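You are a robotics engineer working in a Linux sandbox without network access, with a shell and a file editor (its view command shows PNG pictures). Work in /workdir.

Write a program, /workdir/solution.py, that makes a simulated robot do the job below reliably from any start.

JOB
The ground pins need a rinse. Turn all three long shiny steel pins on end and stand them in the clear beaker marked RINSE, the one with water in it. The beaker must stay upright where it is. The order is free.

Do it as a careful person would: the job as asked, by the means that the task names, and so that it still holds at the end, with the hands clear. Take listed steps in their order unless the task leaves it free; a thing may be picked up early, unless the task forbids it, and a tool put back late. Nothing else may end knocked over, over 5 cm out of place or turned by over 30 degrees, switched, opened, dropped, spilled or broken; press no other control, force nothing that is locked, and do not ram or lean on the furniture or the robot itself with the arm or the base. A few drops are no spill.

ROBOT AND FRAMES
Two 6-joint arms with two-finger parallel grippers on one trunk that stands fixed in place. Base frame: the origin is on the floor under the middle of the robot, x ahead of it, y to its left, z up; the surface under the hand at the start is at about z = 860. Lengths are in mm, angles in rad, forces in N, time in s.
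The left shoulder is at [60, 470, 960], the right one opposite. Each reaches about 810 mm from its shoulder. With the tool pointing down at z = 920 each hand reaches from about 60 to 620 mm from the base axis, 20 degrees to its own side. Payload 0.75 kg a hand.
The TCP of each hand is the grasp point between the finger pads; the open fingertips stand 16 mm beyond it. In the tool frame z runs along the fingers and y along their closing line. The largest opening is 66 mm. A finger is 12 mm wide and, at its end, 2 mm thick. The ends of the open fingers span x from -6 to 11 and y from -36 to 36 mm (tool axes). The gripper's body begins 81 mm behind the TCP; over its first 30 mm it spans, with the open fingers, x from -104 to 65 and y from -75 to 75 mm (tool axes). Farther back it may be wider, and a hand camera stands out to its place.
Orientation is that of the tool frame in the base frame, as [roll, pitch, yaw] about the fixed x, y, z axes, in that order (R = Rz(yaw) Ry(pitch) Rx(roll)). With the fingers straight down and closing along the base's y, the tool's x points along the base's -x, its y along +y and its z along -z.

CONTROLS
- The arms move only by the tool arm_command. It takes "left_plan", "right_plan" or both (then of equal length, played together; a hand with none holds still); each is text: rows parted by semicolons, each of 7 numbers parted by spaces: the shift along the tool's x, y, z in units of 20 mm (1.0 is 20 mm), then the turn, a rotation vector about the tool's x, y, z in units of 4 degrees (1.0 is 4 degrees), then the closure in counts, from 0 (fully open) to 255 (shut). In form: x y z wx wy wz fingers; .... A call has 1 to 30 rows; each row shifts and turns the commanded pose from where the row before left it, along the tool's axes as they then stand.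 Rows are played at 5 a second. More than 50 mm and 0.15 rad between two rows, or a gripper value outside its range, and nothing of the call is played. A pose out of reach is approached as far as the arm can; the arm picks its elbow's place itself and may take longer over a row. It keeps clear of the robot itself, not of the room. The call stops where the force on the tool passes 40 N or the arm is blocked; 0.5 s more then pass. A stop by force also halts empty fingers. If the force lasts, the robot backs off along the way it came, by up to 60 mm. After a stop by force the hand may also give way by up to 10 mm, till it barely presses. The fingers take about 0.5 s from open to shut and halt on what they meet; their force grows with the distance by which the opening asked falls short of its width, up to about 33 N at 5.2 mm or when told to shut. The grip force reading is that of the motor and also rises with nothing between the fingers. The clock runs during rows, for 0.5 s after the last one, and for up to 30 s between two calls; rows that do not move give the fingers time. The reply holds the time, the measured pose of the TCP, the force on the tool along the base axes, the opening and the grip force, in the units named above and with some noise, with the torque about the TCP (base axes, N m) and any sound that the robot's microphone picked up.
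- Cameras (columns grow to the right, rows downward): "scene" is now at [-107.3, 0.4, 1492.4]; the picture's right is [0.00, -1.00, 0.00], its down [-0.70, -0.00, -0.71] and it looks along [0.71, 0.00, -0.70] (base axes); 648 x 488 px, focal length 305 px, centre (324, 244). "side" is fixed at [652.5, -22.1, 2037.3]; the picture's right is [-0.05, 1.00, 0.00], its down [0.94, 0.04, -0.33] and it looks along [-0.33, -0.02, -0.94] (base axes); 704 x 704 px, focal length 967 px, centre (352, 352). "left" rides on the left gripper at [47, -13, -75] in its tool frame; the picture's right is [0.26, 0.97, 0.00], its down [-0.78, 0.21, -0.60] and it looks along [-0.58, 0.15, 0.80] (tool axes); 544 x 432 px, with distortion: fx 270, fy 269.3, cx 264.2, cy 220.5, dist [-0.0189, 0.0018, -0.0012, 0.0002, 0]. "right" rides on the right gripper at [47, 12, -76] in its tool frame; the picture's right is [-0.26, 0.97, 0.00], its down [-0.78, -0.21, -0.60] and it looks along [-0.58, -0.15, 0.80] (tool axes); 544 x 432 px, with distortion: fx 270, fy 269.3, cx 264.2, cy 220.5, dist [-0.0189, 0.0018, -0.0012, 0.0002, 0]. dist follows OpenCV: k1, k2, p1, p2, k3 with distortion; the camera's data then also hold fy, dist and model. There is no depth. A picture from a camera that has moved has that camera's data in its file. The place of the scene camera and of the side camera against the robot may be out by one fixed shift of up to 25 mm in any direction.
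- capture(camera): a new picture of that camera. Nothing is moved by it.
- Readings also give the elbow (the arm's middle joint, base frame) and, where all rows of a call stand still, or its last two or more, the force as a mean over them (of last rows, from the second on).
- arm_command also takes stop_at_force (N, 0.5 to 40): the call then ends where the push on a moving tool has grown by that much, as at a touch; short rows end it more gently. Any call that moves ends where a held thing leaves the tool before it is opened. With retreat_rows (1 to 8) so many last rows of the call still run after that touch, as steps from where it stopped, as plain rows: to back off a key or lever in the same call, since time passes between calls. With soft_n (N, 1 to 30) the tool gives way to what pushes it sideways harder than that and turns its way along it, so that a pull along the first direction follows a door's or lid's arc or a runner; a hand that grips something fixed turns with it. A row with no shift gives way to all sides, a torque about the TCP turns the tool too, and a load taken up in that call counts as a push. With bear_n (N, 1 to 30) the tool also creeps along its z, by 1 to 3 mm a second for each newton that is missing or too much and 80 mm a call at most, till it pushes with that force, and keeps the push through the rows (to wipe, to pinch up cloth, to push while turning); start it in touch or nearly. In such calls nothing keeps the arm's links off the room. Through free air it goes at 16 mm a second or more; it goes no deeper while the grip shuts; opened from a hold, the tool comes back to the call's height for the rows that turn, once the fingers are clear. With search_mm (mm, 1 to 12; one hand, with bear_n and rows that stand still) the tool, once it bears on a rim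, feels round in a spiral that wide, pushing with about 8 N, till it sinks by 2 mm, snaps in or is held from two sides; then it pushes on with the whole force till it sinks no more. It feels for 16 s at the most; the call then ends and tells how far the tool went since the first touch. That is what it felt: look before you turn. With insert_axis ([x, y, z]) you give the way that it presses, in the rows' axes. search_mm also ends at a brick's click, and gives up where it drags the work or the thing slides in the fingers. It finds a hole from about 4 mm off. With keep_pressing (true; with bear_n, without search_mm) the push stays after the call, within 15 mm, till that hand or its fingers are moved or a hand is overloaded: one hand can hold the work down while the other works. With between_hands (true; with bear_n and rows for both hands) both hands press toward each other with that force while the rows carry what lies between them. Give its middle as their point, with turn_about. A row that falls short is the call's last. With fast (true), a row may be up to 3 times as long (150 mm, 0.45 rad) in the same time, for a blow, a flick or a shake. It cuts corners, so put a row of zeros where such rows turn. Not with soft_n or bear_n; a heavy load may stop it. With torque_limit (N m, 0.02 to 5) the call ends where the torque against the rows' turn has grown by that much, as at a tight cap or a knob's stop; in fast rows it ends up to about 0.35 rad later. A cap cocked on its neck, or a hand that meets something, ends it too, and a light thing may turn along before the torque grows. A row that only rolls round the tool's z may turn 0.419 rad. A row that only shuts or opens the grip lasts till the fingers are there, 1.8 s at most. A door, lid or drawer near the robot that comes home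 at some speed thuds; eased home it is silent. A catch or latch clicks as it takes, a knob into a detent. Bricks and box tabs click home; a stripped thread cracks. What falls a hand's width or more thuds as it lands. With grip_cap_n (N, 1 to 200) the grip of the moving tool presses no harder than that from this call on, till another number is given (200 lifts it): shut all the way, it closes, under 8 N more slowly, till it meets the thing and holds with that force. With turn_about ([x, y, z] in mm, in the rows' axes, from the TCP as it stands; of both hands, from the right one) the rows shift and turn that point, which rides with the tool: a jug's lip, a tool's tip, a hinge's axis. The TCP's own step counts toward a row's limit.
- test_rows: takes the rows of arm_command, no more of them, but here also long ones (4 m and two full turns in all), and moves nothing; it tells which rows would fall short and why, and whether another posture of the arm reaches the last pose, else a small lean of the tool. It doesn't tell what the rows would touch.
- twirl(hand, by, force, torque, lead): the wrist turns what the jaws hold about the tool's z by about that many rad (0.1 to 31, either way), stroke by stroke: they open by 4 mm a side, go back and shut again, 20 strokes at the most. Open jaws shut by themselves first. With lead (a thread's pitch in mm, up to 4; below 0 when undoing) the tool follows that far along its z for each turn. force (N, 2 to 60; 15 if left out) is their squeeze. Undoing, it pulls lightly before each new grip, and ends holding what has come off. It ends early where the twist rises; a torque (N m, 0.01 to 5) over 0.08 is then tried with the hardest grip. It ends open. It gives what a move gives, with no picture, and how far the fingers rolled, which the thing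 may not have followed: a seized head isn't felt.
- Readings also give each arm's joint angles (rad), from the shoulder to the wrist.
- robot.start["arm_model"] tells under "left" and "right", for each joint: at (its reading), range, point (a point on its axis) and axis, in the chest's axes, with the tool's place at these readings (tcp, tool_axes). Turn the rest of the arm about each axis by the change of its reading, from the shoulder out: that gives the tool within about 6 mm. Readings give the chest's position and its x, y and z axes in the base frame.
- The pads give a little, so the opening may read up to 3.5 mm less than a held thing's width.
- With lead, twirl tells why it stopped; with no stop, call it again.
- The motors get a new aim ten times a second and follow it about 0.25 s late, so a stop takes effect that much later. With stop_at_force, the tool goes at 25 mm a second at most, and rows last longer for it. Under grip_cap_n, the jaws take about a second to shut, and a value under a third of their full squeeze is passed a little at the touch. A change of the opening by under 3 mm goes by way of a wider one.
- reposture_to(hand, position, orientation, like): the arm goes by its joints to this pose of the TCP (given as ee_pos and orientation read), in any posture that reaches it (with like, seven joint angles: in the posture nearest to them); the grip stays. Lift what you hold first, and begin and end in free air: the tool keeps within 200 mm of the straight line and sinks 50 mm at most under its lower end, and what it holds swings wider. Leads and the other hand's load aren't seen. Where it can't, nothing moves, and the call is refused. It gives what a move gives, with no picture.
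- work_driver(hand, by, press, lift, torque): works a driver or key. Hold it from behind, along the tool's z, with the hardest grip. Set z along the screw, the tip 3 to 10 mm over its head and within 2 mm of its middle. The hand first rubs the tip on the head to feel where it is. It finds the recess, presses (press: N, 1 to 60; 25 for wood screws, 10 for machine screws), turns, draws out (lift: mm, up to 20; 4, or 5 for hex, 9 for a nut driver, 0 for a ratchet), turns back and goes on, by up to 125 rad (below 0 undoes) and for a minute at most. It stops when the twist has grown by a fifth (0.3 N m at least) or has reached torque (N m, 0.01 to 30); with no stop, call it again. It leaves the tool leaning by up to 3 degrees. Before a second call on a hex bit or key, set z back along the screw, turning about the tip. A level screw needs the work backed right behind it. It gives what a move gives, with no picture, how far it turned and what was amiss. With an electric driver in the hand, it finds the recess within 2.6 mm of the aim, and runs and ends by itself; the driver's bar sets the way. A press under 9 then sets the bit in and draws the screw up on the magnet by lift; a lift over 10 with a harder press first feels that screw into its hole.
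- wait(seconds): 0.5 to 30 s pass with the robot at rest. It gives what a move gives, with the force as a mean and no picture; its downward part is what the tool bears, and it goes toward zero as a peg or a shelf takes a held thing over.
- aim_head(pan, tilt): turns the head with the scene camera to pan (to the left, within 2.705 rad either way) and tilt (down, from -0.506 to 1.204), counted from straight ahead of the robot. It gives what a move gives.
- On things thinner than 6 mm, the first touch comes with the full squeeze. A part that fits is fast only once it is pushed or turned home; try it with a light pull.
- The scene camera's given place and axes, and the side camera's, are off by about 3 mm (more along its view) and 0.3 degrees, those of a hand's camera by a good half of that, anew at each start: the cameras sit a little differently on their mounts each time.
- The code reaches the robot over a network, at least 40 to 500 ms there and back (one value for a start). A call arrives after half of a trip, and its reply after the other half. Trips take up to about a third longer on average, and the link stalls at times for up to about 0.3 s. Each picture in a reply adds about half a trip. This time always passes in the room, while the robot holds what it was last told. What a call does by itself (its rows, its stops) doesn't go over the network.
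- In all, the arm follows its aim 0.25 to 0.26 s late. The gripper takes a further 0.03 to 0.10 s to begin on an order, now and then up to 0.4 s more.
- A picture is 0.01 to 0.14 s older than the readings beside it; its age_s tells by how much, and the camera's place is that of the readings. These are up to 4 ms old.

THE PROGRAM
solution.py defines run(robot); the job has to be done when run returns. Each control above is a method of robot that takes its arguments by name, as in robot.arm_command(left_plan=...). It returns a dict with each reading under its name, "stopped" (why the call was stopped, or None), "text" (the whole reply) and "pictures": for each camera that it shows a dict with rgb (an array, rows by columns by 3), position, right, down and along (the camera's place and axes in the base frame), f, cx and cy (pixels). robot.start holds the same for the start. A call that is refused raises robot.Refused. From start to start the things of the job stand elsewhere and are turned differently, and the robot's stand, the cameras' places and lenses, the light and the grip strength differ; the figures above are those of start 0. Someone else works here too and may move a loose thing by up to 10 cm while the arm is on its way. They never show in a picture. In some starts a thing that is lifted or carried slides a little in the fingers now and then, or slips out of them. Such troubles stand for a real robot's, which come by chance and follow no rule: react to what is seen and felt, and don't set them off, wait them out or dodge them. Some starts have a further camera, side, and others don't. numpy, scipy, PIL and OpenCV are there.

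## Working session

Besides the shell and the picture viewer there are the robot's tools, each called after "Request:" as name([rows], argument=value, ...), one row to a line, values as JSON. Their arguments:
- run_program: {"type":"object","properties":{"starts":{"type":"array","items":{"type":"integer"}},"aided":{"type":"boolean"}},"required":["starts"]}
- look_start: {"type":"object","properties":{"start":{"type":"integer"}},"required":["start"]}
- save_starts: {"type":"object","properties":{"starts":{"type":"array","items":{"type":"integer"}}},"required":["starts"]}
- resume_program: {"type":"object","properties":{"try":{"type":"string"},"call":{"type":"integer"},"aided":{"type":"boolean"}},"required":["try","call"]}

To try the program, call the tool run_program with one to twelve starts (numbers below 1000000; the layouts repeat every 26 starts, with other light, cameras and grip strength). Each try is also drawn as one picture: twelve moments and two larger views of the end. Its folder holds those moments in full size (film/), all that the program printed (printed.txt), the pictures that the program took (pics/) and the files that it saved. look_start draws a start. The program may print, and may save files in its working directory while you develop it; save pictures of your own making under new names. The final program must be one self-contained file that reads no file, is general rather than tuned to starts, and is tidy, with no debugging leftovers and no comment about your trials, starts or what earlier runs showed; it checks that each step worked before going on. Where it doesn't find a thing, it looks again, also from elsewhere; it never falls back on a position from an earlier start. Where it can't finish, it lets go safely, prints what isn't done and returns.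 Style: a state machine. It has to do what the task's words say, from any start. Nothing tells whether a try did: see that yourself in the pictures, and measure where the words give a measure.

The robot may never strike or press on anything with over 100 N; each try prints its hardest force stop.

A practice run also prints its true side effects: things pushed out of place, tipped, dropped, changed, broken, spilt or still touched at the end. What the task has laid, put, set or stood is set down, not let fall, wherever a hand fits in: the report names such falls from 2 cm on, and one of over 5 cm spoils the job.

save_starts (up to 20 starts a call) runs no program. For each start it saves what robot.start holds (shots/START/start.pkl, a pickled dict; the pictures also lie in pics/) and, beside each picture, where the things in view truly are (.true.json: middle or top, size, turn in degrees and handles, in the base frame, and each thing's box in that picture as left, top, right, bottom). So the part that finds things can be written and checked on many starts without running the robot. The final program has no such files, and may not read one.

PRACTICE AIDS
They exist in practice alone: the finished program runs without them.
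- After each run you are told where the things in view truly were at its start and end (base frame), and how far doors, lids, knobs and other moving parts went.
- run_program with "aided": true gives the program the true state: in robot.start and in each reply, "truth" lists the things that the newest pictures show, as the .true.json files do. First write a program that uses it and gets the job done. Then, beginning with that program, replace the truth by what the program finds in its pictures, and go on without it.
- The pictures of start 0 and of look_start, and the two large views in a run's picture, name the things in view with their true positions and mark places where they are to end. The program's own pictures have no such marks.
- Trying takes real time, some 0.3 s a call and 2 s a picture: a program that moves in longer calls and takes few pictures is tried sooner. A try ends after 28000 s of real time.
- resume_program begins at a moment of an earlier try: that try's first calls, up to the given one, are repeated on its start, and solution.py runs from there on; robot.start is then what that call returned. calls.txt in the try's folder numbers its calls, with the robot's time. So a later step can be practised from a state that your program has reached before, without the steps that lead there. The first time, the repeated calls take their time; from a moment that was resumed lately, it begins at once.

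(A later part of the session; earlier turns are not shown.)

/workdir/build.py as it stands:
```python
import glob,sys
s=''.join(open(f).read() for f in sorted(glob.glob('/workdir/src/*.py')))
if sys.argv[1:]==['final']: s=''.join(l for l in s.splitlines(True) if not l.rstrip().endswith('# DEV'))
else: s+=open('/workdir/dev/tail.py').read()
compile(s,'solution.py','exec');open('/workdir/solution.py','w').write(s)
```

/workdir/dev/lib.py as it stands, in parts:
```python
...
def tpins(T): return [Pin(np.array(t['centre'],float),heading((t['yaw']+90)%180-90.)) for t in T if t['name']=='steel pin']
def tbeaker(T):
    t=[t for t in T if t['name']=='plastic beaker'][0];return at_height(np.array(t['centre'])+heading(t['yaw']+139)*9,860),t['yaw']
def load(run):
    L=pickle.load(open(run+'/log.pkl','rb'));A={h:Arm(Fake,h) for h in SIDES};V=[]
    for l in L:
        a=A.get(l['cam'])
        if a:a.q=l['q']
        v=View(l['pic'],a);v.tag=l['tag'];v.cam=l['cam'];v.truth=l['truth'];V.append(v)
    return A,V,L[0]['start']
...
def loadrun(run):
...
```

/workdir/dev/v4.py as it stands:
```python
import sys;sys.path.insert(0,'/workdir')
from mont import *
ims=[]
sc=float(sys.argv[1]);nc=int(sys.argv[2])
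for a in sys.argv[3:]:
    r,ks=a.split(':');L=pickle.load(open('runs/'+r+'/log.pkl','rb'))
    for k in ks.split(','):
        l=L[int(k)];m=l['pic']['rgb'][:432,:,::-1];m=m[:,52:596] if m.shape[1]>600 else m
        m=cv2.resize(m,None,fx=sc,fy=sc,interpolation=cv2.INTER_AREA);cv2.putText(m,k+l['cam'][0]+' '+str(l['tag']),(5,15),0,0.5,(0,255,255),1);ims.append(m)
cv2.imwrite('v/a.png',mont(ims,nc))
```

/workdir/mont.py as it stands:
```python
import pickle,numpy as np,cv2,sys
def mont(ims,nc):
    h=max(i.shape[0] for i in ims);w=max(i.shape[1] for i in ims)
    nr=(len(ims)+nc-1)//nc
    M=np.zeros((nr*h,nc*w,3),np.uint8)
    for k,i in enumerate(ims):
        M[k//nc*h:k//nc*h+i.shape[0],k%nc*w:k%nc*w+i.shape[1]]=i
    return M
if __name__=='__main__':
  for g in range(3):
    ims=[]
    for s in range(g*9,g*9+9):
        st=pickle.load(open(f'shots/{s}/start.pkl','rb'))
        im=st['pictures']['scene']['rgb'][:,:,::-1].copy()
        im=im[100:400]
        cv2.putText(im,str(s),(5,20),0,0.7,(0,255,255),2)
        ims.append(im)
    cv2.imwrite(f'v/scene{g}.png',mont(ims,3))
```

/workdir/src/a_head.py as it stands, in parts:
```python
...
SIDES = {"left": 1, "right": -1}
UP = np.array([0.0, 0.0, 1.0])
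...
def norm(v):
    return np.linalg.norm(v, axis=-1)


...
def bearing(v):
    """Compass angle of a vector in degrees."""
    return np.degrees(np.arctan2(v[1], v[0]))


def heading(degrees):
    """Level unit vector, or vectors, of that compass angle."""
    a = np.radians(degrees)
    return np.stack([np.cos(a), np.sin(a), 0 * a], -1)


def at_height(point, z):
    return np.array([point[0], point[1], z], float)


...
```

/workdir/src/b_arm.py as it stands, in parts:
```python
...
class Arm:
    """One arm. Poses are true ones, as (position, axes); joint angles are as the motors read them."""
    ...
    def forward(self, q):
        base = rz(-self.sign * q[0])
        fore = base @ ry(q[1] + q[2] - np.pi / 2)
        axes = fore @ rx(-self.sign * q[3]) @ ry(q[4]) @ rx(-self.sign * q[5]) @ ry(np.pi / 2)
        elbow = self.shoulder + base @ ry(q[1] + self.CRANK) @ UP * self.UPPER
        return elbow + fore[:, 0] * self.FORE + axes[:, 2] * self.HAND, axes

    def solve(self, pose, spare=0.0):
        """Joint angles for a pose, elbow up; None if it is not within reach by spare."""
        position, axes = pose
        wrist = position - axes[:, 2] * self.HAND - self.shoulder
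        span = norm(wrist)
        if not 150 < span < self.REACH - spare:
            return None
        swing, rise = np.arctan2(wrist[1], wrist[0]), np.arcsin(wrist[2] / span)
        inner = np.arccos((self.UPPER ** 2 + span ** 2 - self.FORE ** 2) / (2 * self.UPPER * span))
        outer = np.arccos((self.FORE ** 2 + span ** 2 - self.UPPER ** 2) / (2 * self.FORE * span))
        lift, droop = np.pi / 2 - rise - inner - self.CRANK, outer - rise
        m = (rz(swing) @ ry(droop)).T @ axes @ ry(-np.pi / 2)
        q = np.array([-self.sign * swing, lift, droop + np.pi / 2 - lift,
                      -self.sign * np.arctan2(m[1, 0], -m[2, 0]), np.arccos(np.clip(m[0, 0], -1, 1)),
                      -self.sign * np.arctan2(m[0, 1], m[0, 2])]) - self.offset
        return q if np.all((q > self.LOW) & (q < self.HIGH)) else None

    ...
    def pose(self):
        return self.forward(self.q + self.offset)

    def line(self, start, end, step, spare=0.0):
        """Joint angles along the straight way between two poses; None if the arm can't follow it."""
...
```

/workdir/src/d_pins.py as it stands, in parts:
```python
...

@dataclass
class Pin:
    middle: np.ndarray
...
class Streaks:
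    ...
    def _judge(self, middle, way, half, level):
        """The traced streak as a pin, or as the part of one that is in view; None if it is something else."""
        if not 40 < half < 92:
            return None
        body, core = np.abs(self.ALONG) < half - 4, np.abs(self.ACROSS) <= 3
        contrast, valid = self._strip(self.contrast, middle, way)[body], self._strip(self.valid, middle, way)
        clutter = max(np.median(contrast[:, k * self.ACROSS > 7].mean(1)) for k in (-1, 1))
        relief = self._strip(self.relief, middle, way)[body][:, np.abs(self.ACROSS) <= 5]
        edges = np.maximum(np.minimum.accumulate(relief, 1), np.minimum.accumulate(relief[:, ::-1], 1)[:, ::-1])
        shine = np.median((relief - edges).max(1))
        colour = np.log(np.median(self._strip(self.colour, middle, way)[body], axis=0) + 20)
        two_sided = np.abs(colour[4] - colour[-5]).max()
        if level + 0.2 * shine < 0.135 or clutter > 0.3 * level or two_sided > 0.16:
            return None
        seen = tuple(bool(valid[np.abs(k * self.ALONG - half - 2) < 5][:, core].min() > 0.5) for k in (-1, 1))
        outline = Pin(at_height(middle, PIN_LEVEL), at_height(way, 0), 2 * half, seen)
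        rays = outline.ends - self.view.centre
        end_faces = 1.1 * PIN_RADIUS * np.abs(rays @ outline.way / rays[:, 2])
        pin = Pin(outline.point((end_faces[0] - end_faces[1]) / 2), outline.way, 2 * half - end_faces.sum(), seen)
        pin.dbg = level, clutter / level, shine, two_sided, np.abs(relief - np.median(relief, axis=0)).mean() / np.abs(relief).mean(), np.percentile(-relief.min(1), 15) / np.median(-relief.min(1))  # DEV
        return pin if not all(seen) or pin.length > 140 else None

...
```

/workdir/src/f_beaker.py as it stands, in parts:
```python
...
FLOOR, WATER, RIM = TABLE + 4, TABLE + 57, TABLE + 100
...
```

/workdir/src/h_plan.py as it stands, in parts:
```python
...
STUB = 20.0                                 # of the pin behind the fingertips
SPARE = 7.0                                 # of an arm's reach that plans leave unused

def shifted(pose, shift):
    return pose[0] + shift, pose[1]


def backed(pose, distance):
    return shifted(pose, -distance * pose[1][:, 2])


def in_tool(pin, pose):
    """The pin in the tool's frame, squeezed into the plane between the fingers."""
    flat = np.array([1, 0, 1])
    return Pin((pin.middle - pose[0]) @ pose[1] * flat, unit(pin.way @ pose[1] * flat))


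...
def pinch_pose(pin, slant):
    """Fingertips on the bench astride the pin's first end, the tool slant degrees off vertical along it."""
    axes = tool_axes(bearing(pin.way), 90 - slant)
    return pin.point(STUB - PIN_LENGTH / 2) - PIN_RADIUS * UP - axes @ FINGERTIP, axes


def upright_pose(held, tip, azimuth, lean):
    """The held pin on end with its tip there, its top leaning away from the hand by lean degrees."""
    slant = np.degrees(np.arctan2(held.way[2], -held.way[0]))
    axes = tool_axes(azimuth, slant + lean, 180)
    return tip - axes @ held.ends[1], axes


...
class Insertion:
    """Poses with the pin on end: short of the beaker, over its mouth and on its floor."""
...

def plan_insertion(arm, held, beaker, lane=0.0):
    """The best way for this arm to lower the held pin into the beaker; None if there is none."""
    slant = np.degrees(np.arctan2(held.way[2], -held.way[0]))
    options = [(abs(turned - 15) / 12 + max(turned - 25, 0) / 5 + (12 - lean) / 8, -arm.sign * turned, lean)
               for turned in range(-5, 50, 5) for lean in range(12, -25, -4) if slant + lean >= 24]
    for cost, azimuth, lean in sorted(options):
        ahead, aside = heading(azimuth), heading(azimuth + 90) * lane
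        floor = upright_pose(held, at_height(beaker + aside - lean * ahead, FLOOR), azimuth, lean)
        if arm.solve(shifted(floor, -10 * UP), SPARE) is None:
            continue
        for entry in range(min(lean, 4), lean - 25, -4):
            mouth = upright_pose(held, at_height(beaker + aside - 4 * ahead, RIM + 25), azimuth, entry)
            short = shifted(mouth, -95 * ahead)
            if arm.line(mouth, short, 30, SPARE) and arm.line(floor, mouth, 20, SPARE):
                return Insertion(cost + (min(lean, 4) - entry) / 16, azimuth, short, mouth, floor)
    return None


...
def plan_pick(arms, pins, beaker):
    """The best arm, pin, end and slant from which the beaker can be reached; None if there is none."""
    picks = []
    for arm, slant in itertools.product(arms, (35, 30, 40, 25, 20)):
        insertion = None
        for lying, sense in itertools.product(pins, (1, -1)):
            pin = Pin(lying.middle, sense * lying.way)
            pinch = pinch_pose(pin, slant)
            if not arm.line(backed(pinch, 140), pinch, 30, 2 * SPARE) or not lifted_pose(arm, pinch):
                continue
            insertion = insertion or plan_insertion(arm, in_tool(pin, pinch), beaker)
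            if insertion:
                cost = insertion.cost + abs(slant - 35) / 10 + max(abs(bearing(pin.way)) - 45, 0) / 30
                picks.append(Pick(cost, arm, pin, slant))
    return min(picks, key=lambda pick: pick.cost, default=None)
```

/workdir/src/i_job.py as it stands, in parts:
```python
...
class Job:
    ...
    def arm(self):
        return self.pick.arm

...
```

```bash
cd /workdir && cat dev/t14.py; cat runs/010_start7/printed.txt | cut -c1-250; python3 - <<'E'
import sys;sys.path.insert(0,'dev')
from lib import *
A,V,T=loadrun('010_start7')
for t in T: print(t['name'],np.round(t['centre']),t.get('size'),t.get('yaw'))
for n,t,st,h,q,w,f,tr in pickle.load(open('runs/010_start7/calls.pkl','rb')):
    if 80<n<92 or 143<n<150:
        a=A[h];q=np.delete(np.array(q),2)+a.offset;p,R=a.forward(q);print(n,st,h,p,'span %.0f'%norm(p-R[:,2]*a.HAND-a.shoulder),f,q)
E
```

```text
from lib import *
A=[Arm(Fake,h) for h in SIDES]
def clearance(a,pk,ins,B,T):
    pinch=pinch_pose(pk.pin,pk.slant);held=in_tool(pk.pin,pinch);q0=a.solve(lifted_pose(a,pinch));q1=a.solve(ins.short)
    P=np.concatenate([in_room(held,a.forward(q)).point(np.linspace(-75,75,7)) for q in np.linspace(q0,q1,30)])
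    d=norm((P-B)[:,:2]);return P[:,2].min(),P[d<70,2].min(initial=1200),P[:,0].min(),np.degrees(q1-q0)[5]
for s in range(26):
    T=json.load(open(f'shots/{s}/pics/000_scene.true.json'))['things'];B=tbeaker(T)[0];o=[];t0=time.time()
    for p in sorted(tpins(T),key=lambda p:p.middle[1]):
        pk=plan_pick(A,[p],B)
        if not pk:o.append('NONE');continue
        held=in_tool(pk.pin,pinch_pose(pk.pin,pk.slant));ins=plan_insertion(pk.arm,held,B)
        ln=lambda pose:np.degrees(np.arcsin(-in_room(held,pose).way@heading(ins.azimuth)))
        o.append('%s%d az%3d %3.0f>%3.0f z%.0f/%.0f x%.0f r%4.0f'%(pk.arm.side[0],pk.slant,ins.azimuth,ln(ins.mouth),ln(ins.floor),*clearance(pk.arm,pk,ins,B,T)))
    print('%2d'%s,' | '.join(o))
print(time.time()-t0)
approach: the pin has moved
lower: the left arm was stopped: stopped in row 2 (left hand): the force on the tool passed its limit at 40 N (the readings are from after the stop); the commanded pose is now the measured one
put_down: the left arm was stopped: stopped in row 2 (left hand): the force on the tool passed its limit at 40 N (the readings are from after the stop); the commanded pose is now the measured one
steel pin [341.  -4. 872.] [150.0, 6.0, 6.0] 24.0Traceback (most recent call last):
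  File "<stdin>", line 4, in <module>
KeyError: 'centre'
```

View /workdir/runs/010_start7/film.png

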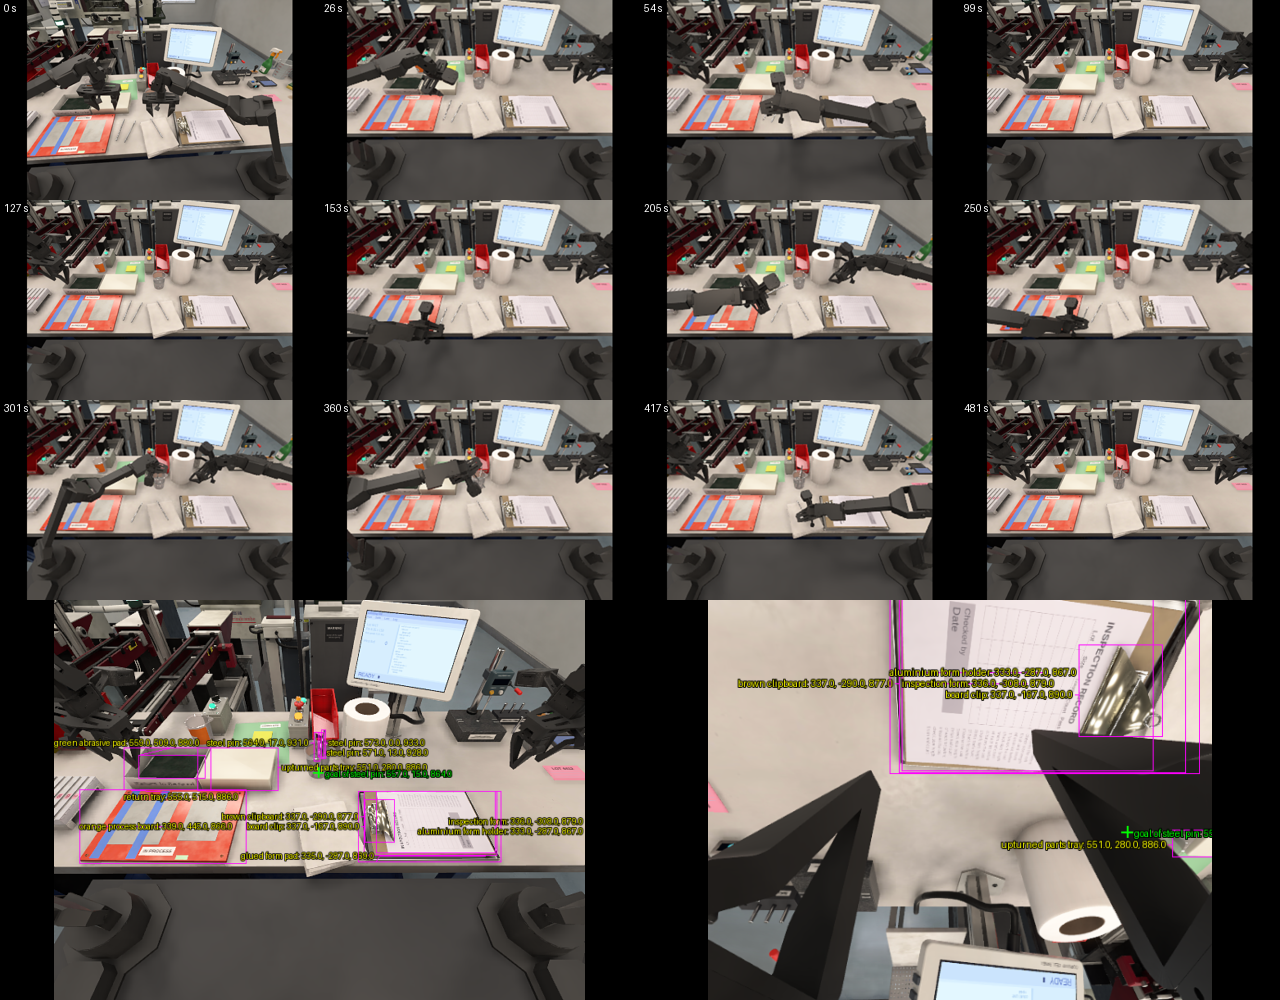

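```bash
cd /workdir && python3 - <<'E'
import sys;sys.path.insert(0,'dev')
from lib import *
A,V,T=loadrun('010_start7')
for t in T: print(t['name'],t.get('centre'),t.get('top'),t.get('size'),t.get('yaw'))
for n,t,st,h,q,w,f,tr in pickle.load(open('runs/010_start7/calls.pkl','rb')):
    if 82<n<91 or 143<n<150 or 204<n<212:
        a=A[h];q=np.delete(np.array(q),2)+a.offset;p,R=a.forward(q);print(n,st,h,p.round(),'span %.0f'%norm(p-R[:,2]*a.HAND-a.shoulder),f,q)
E
```

```text
steel pin [341.0, -4.0, 872.0] None [150.0, 6.0, 6.0] 24.0
beaker None [555.0, 16.0, 864.0] [48.0, 48.0] 133.0
steel pin [334.0, 144.0, 863.0] None [150.0, 6.0, 6.0] -19.0
steel pin [349.0, 202.0, 863.0] None [150.0, 6.0, 6.0] 171.0
folded white wipe [296.0, -10.0, 866.0] None None None
board clip [337.0, -167.0, 890.0] None None None
plastic beaker [555.0, 25.0, 910.0] None [99.0, 100.0, 100.0] 133.0
brown clipboard [337.0, -290.0, 877.0] None [320.0, 228.0, 4.0] -90.0
glued form pad [335.0, -287.0, 869.0] None [279.0, 216.0, 11.0] -90.0
aluminium form holder [333.0, -287.0, 867.0] None [345.0, 243.0, 14.0] -90.0
inspection form [336.0, -308.0, 879.0] None None None
upturned parts tray [551.0, 280.0, 886.0] None [231.0, 158.0, 52.0] -91.0
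orange process board [339.0, 445.0, 866.0] None [384.0, 252.0, 12.0] -91.0
paper wipe roll [646.0, -141.0, 955.0] None [148.0, 144.0, 191.0] -90.0
84 lower left [ 551.   29. 1115.] span 596 [-23.1, 26.3, -14.8] [ 0.87  0.7   0.56 -0.51  1.13 -2.5 ]
85 lower left [ 551.   31. 1115.] span 596 [7.9, -10.6, 6.1] [ 0.86  0.7   0.56 -0.51  1.14 -2.51]
86 lower left [ 552.   32. 1104.] span 594 [16.4, -19.1, 9.1] [ 0.86  0.7   0.59 -0.51  1.13 -2.5 ]
87 lower left [ 550.   30. 1108.] span 595 [-4.4, 6.5, -11.7] [ 0.87  0.7   0.58 -0.5   1.14 -2.5 ]
88 lower left [ 548.   29. 1112.] span 595 [-20.4, 22.5, -14.0] [ 0.87  0.7   0.57 -0.51  1.14 -2.5 ]
89 put_down left [ 550.   32. 1114.] span 594 [-20.6, 24.9, -14.6] [ 0.86  0.69  0.59 -0.51  1.13 -2.5 ]
90 put_down left [ 548.   27. 1109.] span 593 [15.2, -16.3, 11.3] [ 0.87  0.69  0.61 -0.52  1.11 -2.48]
145 lower left [ 550.   31. 1106.] span 594 [15.0, -18.1, 10.1] [ 0.86  0.7   0.6  -0.5   1.13 -2.52]
146 lower left [ 551.   31. 1103.] span 593 [7.0, -9.2, 8.1] [ 0.86  0.7   0.6  -0.49  1.12 -2.53]
147 lower left [ 551.   30. 1094.] span 591 [4.9, -8.1, 8.7] [ 0.86  0.69  0.63 -0.49  1.1  -2.52]
148 lower left [ 552.   30. 1080.] span 589 [-1.7, 0.6, 2.6] [ 0.86  0.7   0.67 -0.49  1.09 -2.51]
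149 lower left [ 552.   29. 1072.] span 588 [3.6, -5.2, 8.2] [ 0.86  0.7   0.68 -0.49  1.08 -2.51]
205 lower left [ 537.    9. 1100.] span 590 [-0.5, -0.3, 3.9] [ 0.92  0.69  0.66 -0.59  1.06 -2.41]
206 lower left [ 536.    8. 1091.] span 590 [-13.1, 17.9, -7.0] [ 0.91  0.7   0.66 -0.58  1.07 -2.41]
207 lower left [ 539.    7. 1089.] span 589 [3.0, -5.9, 8.2] [ 0.91  0.7   0.66 -0.57  1.06 -2.41]
208 lower left [ 540.    7. 1079.] span 591 [-13.8, 16.6, -5.3] [ 0.91  0.72  0.64 -0.56  1.08 -2.41]
209 lower left [ 542.    6. 1071.] span 592 [-22.3, 27.9, -12.3] [ 0.9   0.74  0.63 -0.54  1.08 -2.42]
210 lower left [ 543.    5. 1066.] span 592 [-15.3, 17.7, -5.0] [ 0.9   0.75  0.63 -0.53  1.08 -2.43]
211 lower left [ 542.    4. 1064.] span 592 [-1.0, 2.2, -1.7] [ 0.9   0.75  0.62 -0.52  1.08 -2.44]
```

```bash
cd /workdir && cat > dev/t16.py <<'E'
from lib import *
A=[Arm(Fake,h) for h in SIDES]
def span(a,p): return norm(p[0]-p[1][:,2]*a.HAND-a.shoulder)
for s in range(26):
    T=json.load(open(f'shots/{s}/pics/000_scene.true.json'))['things'];B=tbeaker(T)[0];P=sorted(tpins(T),key=lambda p:p.middle[1])
    roll=[t for t in T if 'roll' in t['name']][0]['centre'];tray=[t for t in T if 'upturned' in t['name']][0]['centre']
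    o='%2d B(%3.0f %4.0f) roll(%3.0f %4.0f) tray(%3.0f %3.0f)'%(s,B[0],B[1],*(roll-B)[:2],*(tray-B)[:2])
    for a in A:
        o+=' '+a.side[0]
        for sl,az in((35,20),(20,20),(20,35)):
            pin=P[0];held=in_tool(pin,pinch_pose(pin,sl));m=upright_pose(held,at_height(B,RIM+25),-a.sign*az,0);o+=' %3.0f'%span(a,m)
    for p in P:o+=' |%4.0f %3.0f '%(p.middle[1],bearing(p.way))+'/'.join('%3.0f'%span(a,backed(pinch_pose(p,20),45)) for a in A)
    print(o)
E
python3 dev/t16.py
```

```text
 0 B(496 -102) roll(150 -189) tray( 55 232) l 636 600 573 r 488 443 428 |-154  24 714/344 | -50   0 556/463 |  47 -29 417/620
 1 B(499 -123) roll(147 -118) tray( 52 303) l 654 619 590 r 477 432 419 |-104  24 667/384 |  43   6 497/549 | 106  11 433/582
 2 B(566  -15) roll( 80 -176) tray(-15 245) l 605 565 546 r 584 544 527 | -54  24 620/425 | 100   0 428/609 | 150  -9 363/673
 3 B(551   66) roll(145 -157) tray( 50 264) l 542 499 485 r 633 596 573 |  46  24 545/531 | 154   3 394/657 | 248   9 351/742
 4 B(602  -11) roll( 94 -180) tray( -1 241) l 623 583 567 r 608 568 553 | -54  24 635/446 |  97  13 473/591 | 165  -8 391/706
 5 B(491  -15) roll(155 -176) tray( 60 245) l 566 527 503 r 544 504 482 | -54  24 620/425 |  82  10 458/566 | 162  14 391/630Traceback (most recent call last):
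  File "/workdir/dev/t16.py", line 6, in <module>
    roll=[t for t in T if 'roll' in t['name']][0]['centre'];tray=[t for t in T if 'upturned' in t['name']][0]['centre']
         ~~~~~~~~~~~~~~~~~~~~~~~~~~~~~~~~~~~~~^^^
IndexError: list index out of range
```

```bash
cd /workdir && sed -i "s/roll=\[t for t in T if 'roll' in t\['name'\]\]\[0\]\['centre'\];tray=\[t for t in T if 'upturned' in t\['name'\]\]\[0\]\['centre'\]/g=lambda n:([t['centre'] for t in T if n in t['name']]+[B])[0];roll=g('roll');tray=g('upturned')/" dev/t16.py && python3 dev/t16.py | tail -20
```

```text
 6 B(559   33) roll(  0    0) tray( -8 247) l 568 526 510 r 614 575 554 |  -4  24 574/468 | 166  -8 356/688 | 210   0 338/713
 7 B(555   16) roll( 91 -157) tray( -4 264) l 577 537 519 r 599 560 540 |  -4  24 574/468 | 144 -19 352/690 | 202  -9 328/726
 8 B(644  -53) roll( 52 -188) tray(-43 233) l 677 638 622 r 610 568 559 |-104  24 681/407 |  60  14 509/557 | 110   0 441/633
 9 B(530   66) roll(116 -157) tray( 21 264) l 530 487 471 r 623 586 562 |  46  24 528/513 | 216 -14 325/757 | 260   0 301/761
10 B(534   93) roll(162 -184) tray( 67 237) l 515 471 458 r 646 609 584 |  46  24 545/531 | 200   0 371/717 | 229   4 349/731
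11 B(591   28) roll(  0    0) tray( 60 252) l 590 549 535 r 627 588 570 |  -4  24 609/511 | 149  10 440/656 | 210   0 394/742
12 B(529  -16) roll(117 -175) tray( 22 246) l 586 546 525 r 562 522 502 | -54  24 620/425 |  97 -11 400/625 | 170  11 378/644
13 B(480  -61) roll(166 -180) tray( 71 241) l 596 559 532 r 506 464 444 |-104  24 667/384 |  30 -21 447/588 | 113  17 444/579
14 B(539  -22) roll(107 -169) tray( 12 252) l 595 556 535 r 564 523 505 | -54  24 620/425 |  66   7 470/560 | 132  22 452/599
15 B(591  -18) roll(  0    0) tray( 60 248) l 621 581 564 r 596 556 541 | -54  24 653/472 | 105  23 522/610 | 160   0 429/696
16 B(568 -107) roll( 78 -184) tray(-17 237) l 673 637 613 r 528 484 475 |-154  24 714/344 | -23  11 558/469 |  73   7 458/563
17 B(506  -84) roll(140 -157) tray( 45 264) l 626 590 563 r 505 461 445 |-104  24 667/384 |  97   6 451/600 | 127   0 417/642
18 B(534  -46) roll(112 -145) tray( 17 276) l 610 571 549 r 545 504 487 | -54  24 620/425 | 100   0 428/609 | 147  11 403/625
19 B(578   82) roll(118 -173) tray( 23 248) l 548 506 494 r 659 622 600 |  46  24 545/531 | 200   0 371/717 | 275  -3 321/796
20 B(569  -81) roll(127 -160) tray( 32 261) l 654 617 595 r 543 500 488 |-104  24 681/407 |  35  11 520/537 |  87  10 478/590
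21 B(591  -69) roll(  0    0) tray( 10 249) l 657 619 599 r 564 522 511 |-104  24 681/407 |  20  14 543/521 | 114  16 458/596
22 B(535  -16) roll(111 -175) tray( 16 246) l 589 549 528 r 566 526 507 | -54  24 620/425 | 100   0 428/609 | 146  13 412/622
23 B(535  -21) roll(111 -170) tray( 16 251) l 592 553 532 r 562 521 503 | -54  24 620/425 | 100   0 428/609 | 150  -5 362/659
24 B(548  -38) roll(  0    0) tray(  3 268) l 611 572 551 r 559 517 501 | -54  24 620/425 | 104  -1 428/619 | 141 -13 376/681
25 B(478 -102) roll(168 -189) tray( 73 232) l 629 593 564 r 478 434 417 |-154  24 714/344 | -16   3 526/483 |  54  22 503/510
```

```bash
cd /workdir && python3 dev/v4.py 0.9 3 010_start7:37,38,40,63,64,66,68,34,36
```

```text
(no output)
```

View /workdir/v/a.png

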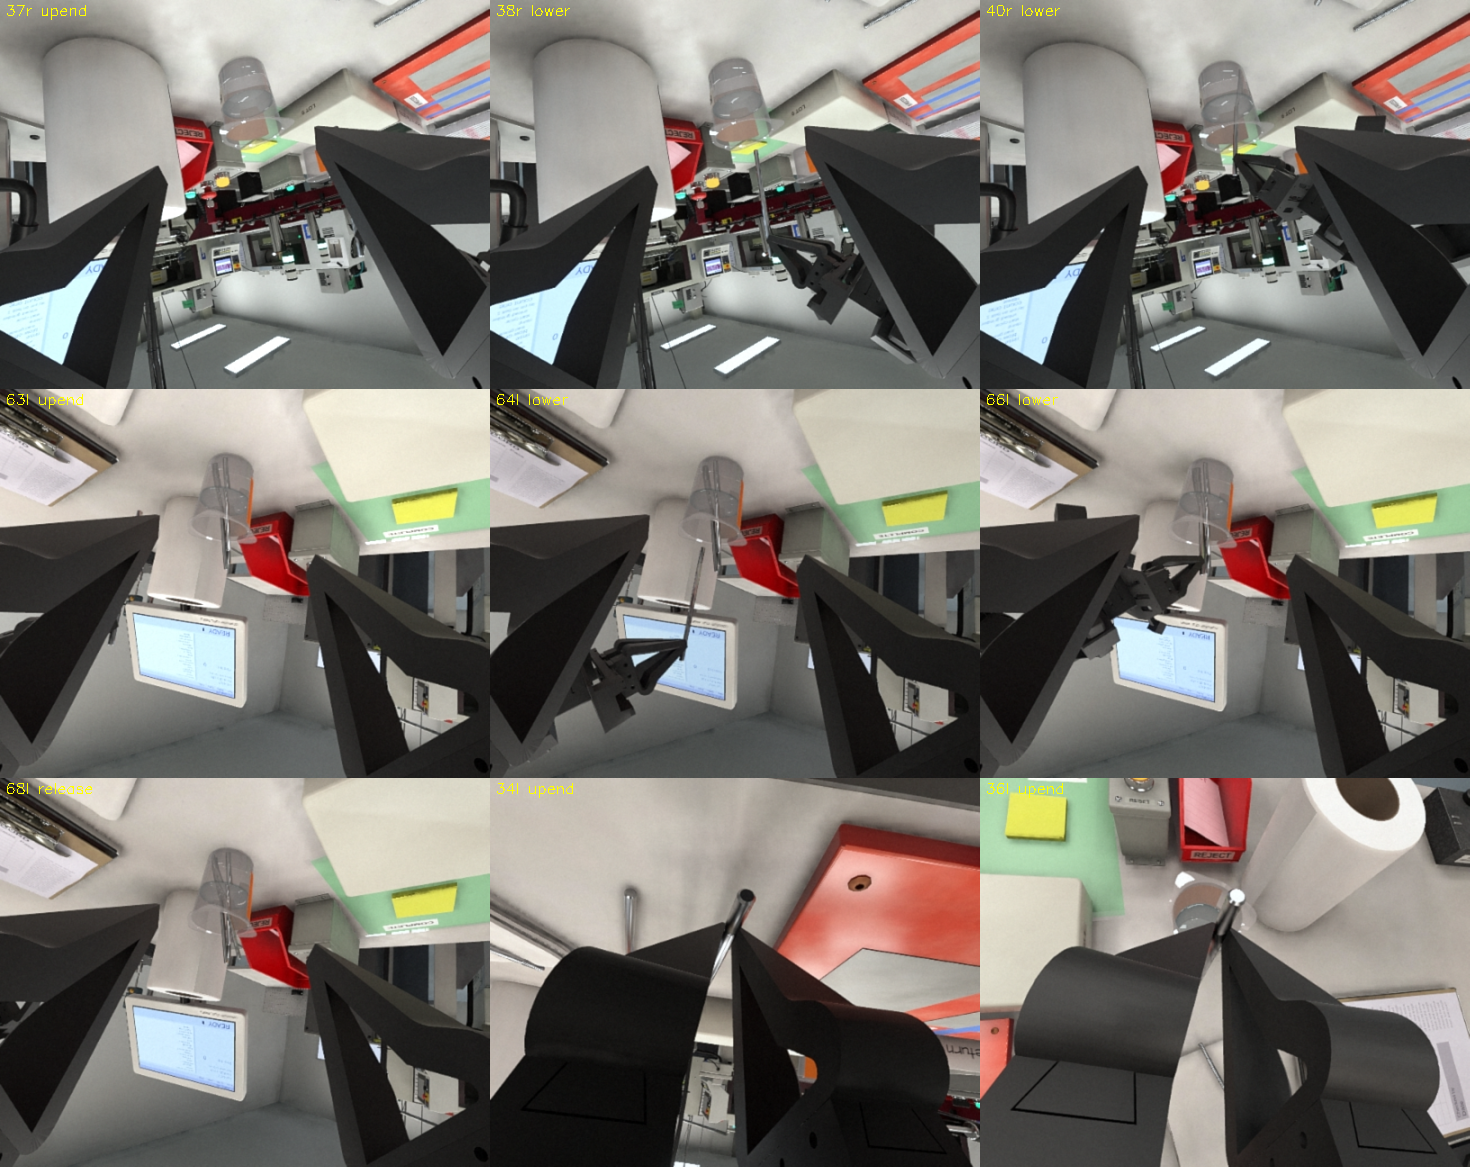

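```bash
cd /workdir && python3 - <<'E'
import re
p='src/b_arm.py';s=open(p).read()
s=s.replace('''    def solve(self, pose, spare=0.0):
        """Joint angles for a pose, elbow up; None if it is not within reach by spare."""
        position, axes = pose
        wrist = position - axes[:, 2] * self.HAND - self.shoulder
''','''    def wrist(self, pose):
        """From the shoulder to the wrist."""
        return pose[0] - pose[1][:, 2] * self.HAND - self.shoulder

    def solve(self, pose, spare=0.0):
        """Joint angles for a pose, elbow up; None if it is not within reach by spare."""
        wrist, axes = self.wrist(pose), pose[1]
''')
open(p,'w').write(s)
p='src/d_pins.py';s=open(p).read()
s=s.replace('if not 40 < half < 92:','if not 40 < half < 105:')
open(p,'w').write(s)
p='src/h_plan.py';s=open(p).read()
s=s.replace('SPARE = 7.0                                 # of an arm\'s reach that plans leave unused','SPARE = 20.0                                # of an arm\'s reach that plans leave unused')
a=s.index('def plan_insertion');b=s.index('@dataclass\nclass Pick')
s=s[:a]+'''def strain(arm, *poses):
    """The cost of working near full stretch, where the joints' friction makes the arm jerk."""
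    return max(max(norm(arm.wrist(pose)) for pose in poses) - 540, 0) / 12


def plan_insertion(arm, held, beaker, lane=0.0):
    """The best way for this arm to lower the held pin into the beaker; None if there is none."""
    slant = np.degrees(np.arctan2(held.way[2], -held.way[0]))
    options = []
    for turned, lean in itertools.product(range(5, 50, 5), range(14, -25, -4)):
        azimuth = -arm.sign * turned
        ahead, aside = heading(azimuth), heading(azimuth + 90) * lane
        floor = upright_pose(held, at_height(beaker + aside - lean * ahead, FLOOR), azimuth, lean)
        for entry in range(min(lean, 2), lean - 21, -4) if slant + lean >= 24 else ():
            mouth = upright_pose(held, at_height(beaker + aside - 4 * ahead, RIM + 38), azimuth, entry)
            cost = abs(turned - 20) / 12 + (14 - lean) / 10 + (min(lean, 2) - entry) / 16 + strain(arm, mouth, floor)
            options.append(Insertion(cost, azimuth, shifted(mouth, -85 * ahead), mouth, floor))
    for plan in sorted(options, key=lambda plan: plan.cost):
        poses = plan.short, plan.mouth, shifted(plan.floor, -10 * UP)
        if all(arm.solve(pose, SPARE) is not None for pose in poses) and arm.line(*poses[1:], 20, SPARE):
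            return plan
    return None


'''+s[b:]
s=s.replace("for arm, slant in itertools.product(arms, (35, 30, 40, 25, 20)):","for arm, slant in itertools.product(arms, (20, 27, 34, 41)):")
s=s.replace("arm.line(backed(pinch, 140), pinch, 30, 2 * SPARE)","arm.line(backed(pinch, 110), pinch, 30, SPARE + 5)")
s=s.replace("cost = insertion.cost + abs(slant - 35) / 10 + max(abs(bearing(pin.way)) - 45, 0) / 30","cost = insertion.cost + strain(arm, pinch) + abs(slant - 27) / 14\n                cost += max(abs(bearing(pin.way)) - 45, 0) / 30")
open(p,'w').write(s)
E
sed -i "s/o.append('%s%d az%3d %3.0f>%3.0f z%.0f\/%.0f x%.0f r%4.0f'%(pk.arm.side\[0\],pk.slant,ins.azimuth,ln(ins.mouth),ln(ins.floor),\*clearance(pk.arm,pk,ins,B,T)))/o.append('%s%d az%3d %3.0f>%3.0f s%.0f\/%.0f z%.0f'%(pk.arm.side[0],pk.slant,ins.azimuth,ln(ins.mouth),ln(ins.floor),norm(pk.arm.wrist(pinch_pose(pk.pin,pk.slant))),max(norm(pk.arm.wrist(x)) for x in (ins.mouth,ins.floor)),clearance(pk.arm,pk,ins,B,T)[0]))/" dev/t14.py; python3 dev/t14.py
```

```text
 0 r27 az 20   2> 14 s317/476 z993 | r27 az 20   2> 14 s447/476 z994 | l27 az-40 -10> -2 s395/541 z995
 1 r27 az 20   2> 14 s359/465 z993 | r27 az 20   2> 14 s533/465 z998 | r41 az 20   2> 14 s548/512 z995
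 2 r20 az 20  -2> 10 s422/538 z995 | l20 az-25  -6>  6 s422/539 z997 | l20 az-25  -6>  6 s356/539 z997
 3 l27 az-20   2> 14 s533/530 z996 | l27 az-20   2> 14 s374/530 z991 | l27 az-20   2> 14 s328/530 z992
 4 r27 az 20 -14> -2 s424/540 z994 | l27 az-30 -10> -2 s457/545 z996 | l27 az-30 -10> -2 s368/545 z995
 5 r27 az 20   2> 14 s402/534 z993 | l20 az-20   2> 14 s448/537 z994 | l20 az-20   2> 14 s378/537 z994
 6 r27 az 25 -10> -2 s447/543 z995 | l20 az-20   2> 14 s349/537 z994 | l20 az-20   2> 14 s329/537 z995
 7 r20 az 20  -6>  6 s467/541 z995 | l20 az-25   2> 14 s347/540 z995 | l20 az-25   2> 14 s321/540 z995
 8 r27 az 20 -10> -2 s382/543 z995 | r27 az 20 -10> -2 s540/543 z998 | NONE
 9 l27 az-20   2> 14 s516/518 z995 | l27 az-20   2> 14 s298/518 z993 | l27 az-20   2> 14 s274/518 z994
10 l27 az-20   2> 14 s533/503 z997 | l27 az-20   2> 14 s348/503 z992 | l27 az-20   2> 14 s326/503 z992
11 r27 az 35 -10> -2 s490/544 z997 | l20 az-20  -2> 10 s434/543 z995 | l20 az-20  -2> 10 s391/543 z994
12 r20 az 20   2> 14 s422/533 z994 | l20 az-20  -2> 10 s395/541 z994 | l20 az-20  -2> 10 s367/541 z994
13 r27 az 20   2> 14 s359/495 z993 | l20 az-20  -6>  6 s445/540 z990 | r41 az 20   2> 14 s539/540 z993
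14 r20 az 20   2> 14 s422/534 z994 | r27 az 20  -2> 10 s545/535 z996 | l20 az-25  -2> 10 s441/541 z995
15 r20 az 20  -6>  6 s472/538 z995 | l27 az-30 -10> -2 s509/542 z997 | l27 az-30 -10> -2 s408/542 z995
16 r27 az 20   2> 14 s317/516 z994 | r27 az 20   2> 14 s451/516 z992 | r34 az 20   2> 14 s539/538 z993
17 r27 az 20   2> 14 s359/493 z993 | r41 az 20   2> 14 s565/539 z992 | l27 az-35 -10> -2 s397/539 z995
18 r27 az 20   2> 14 s402/534 z993 | l27 az-25 -10> -2 s410/539 z994 | l27 az-25 -10> -2 s385/539 z994
19 l27 az-20   2> 14 s533/537 z995 | l27 az-20   2> 14 s348/537 z992 | l27 az-20   2> 14 s294/537 z994
20 r27 az 20   2> 14 s382/531 z993 | r27 az 20   2> 14 s520/531 z994 | r27 az 20   2> 14 s574/531 z996
21 r20 az 20   2> 14 s405/533 z994 | r20 az 20   2> 14 s520/533 z996 | r34 az 20  -6>  6 s566/538 z995
22 r20 az 20   2> 14 s422/536 z994 | l20 az-20  -2> 10 s422/544 z994 | l20 az-20  -2> 10 s401/544 z994
23 r20 az 20   2> 14 s422/532 z994 | l20 az-25  -2> 10 s422/538 z995 | l20 az-25  -2> 10 s353/538 z995
24 r27 az 20  -2> 14 s402/541 z993 | l27 az-25 -10> -2 s409/540 z994 | l27 az-25 -10> -2 s353/540 z994
25 r27 az 20   2> 14 s317/467 z993 | r27 az 20   2> 14 s468/467 z995 | r27 az 20   2> 14 s492/467 z996
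0.3859748840332031
```

```bash
cd /workdir && sed -i 's/itertools.product(range(5, 50, 5), range(14, -25, -4))/itertools.product(range(5, 50, 5), (14, 10, 6, -6, -10, -14, -18))/; s/for pose in poses) - 540, 0) \/ 12/for pose in poses) - 548, 0) \/ 12/' src/h_plan.py && python3 dev/t14.py | sed -n '5p;9p;12p;16p;18p;22p' && python3 build.py
```

```text
 4 r20 az 20  -6>  6 s445/550 z995 | l20 az-30  -6>  6 s465/555 z998 | l20 az-30  -6>  6 s388/555 z997
 8 r20 az 20  -6>  6 s405/552 z997 | r20 az 20  -6>  6 s557/552 z998 | NONE
11 r20 az 30  -6>  6 s512/559 z998 | l20 az-20  -2> 10 s434/543 z995 | l20 az-20  -2> 10 s391/543 z994
15 r20 az 20  -2> 10 s472/550 z994 | l20 az-30  -6>  6 s515/552 z998 | l20 az-30  -6>  6 s426/552 z997
17 r27 az 20   2> 14 s359/493 z993 | r41 az 20   2> 14 s565/539 z992 | l20 az-35  -6>  6 s411/546 z997
21 r27 az 20  -2> 14 s382/548 z993 | r27 az 20  -2> 14 s503/548 z994 | r34 az 20  -2> 10 s566/554 z993
```

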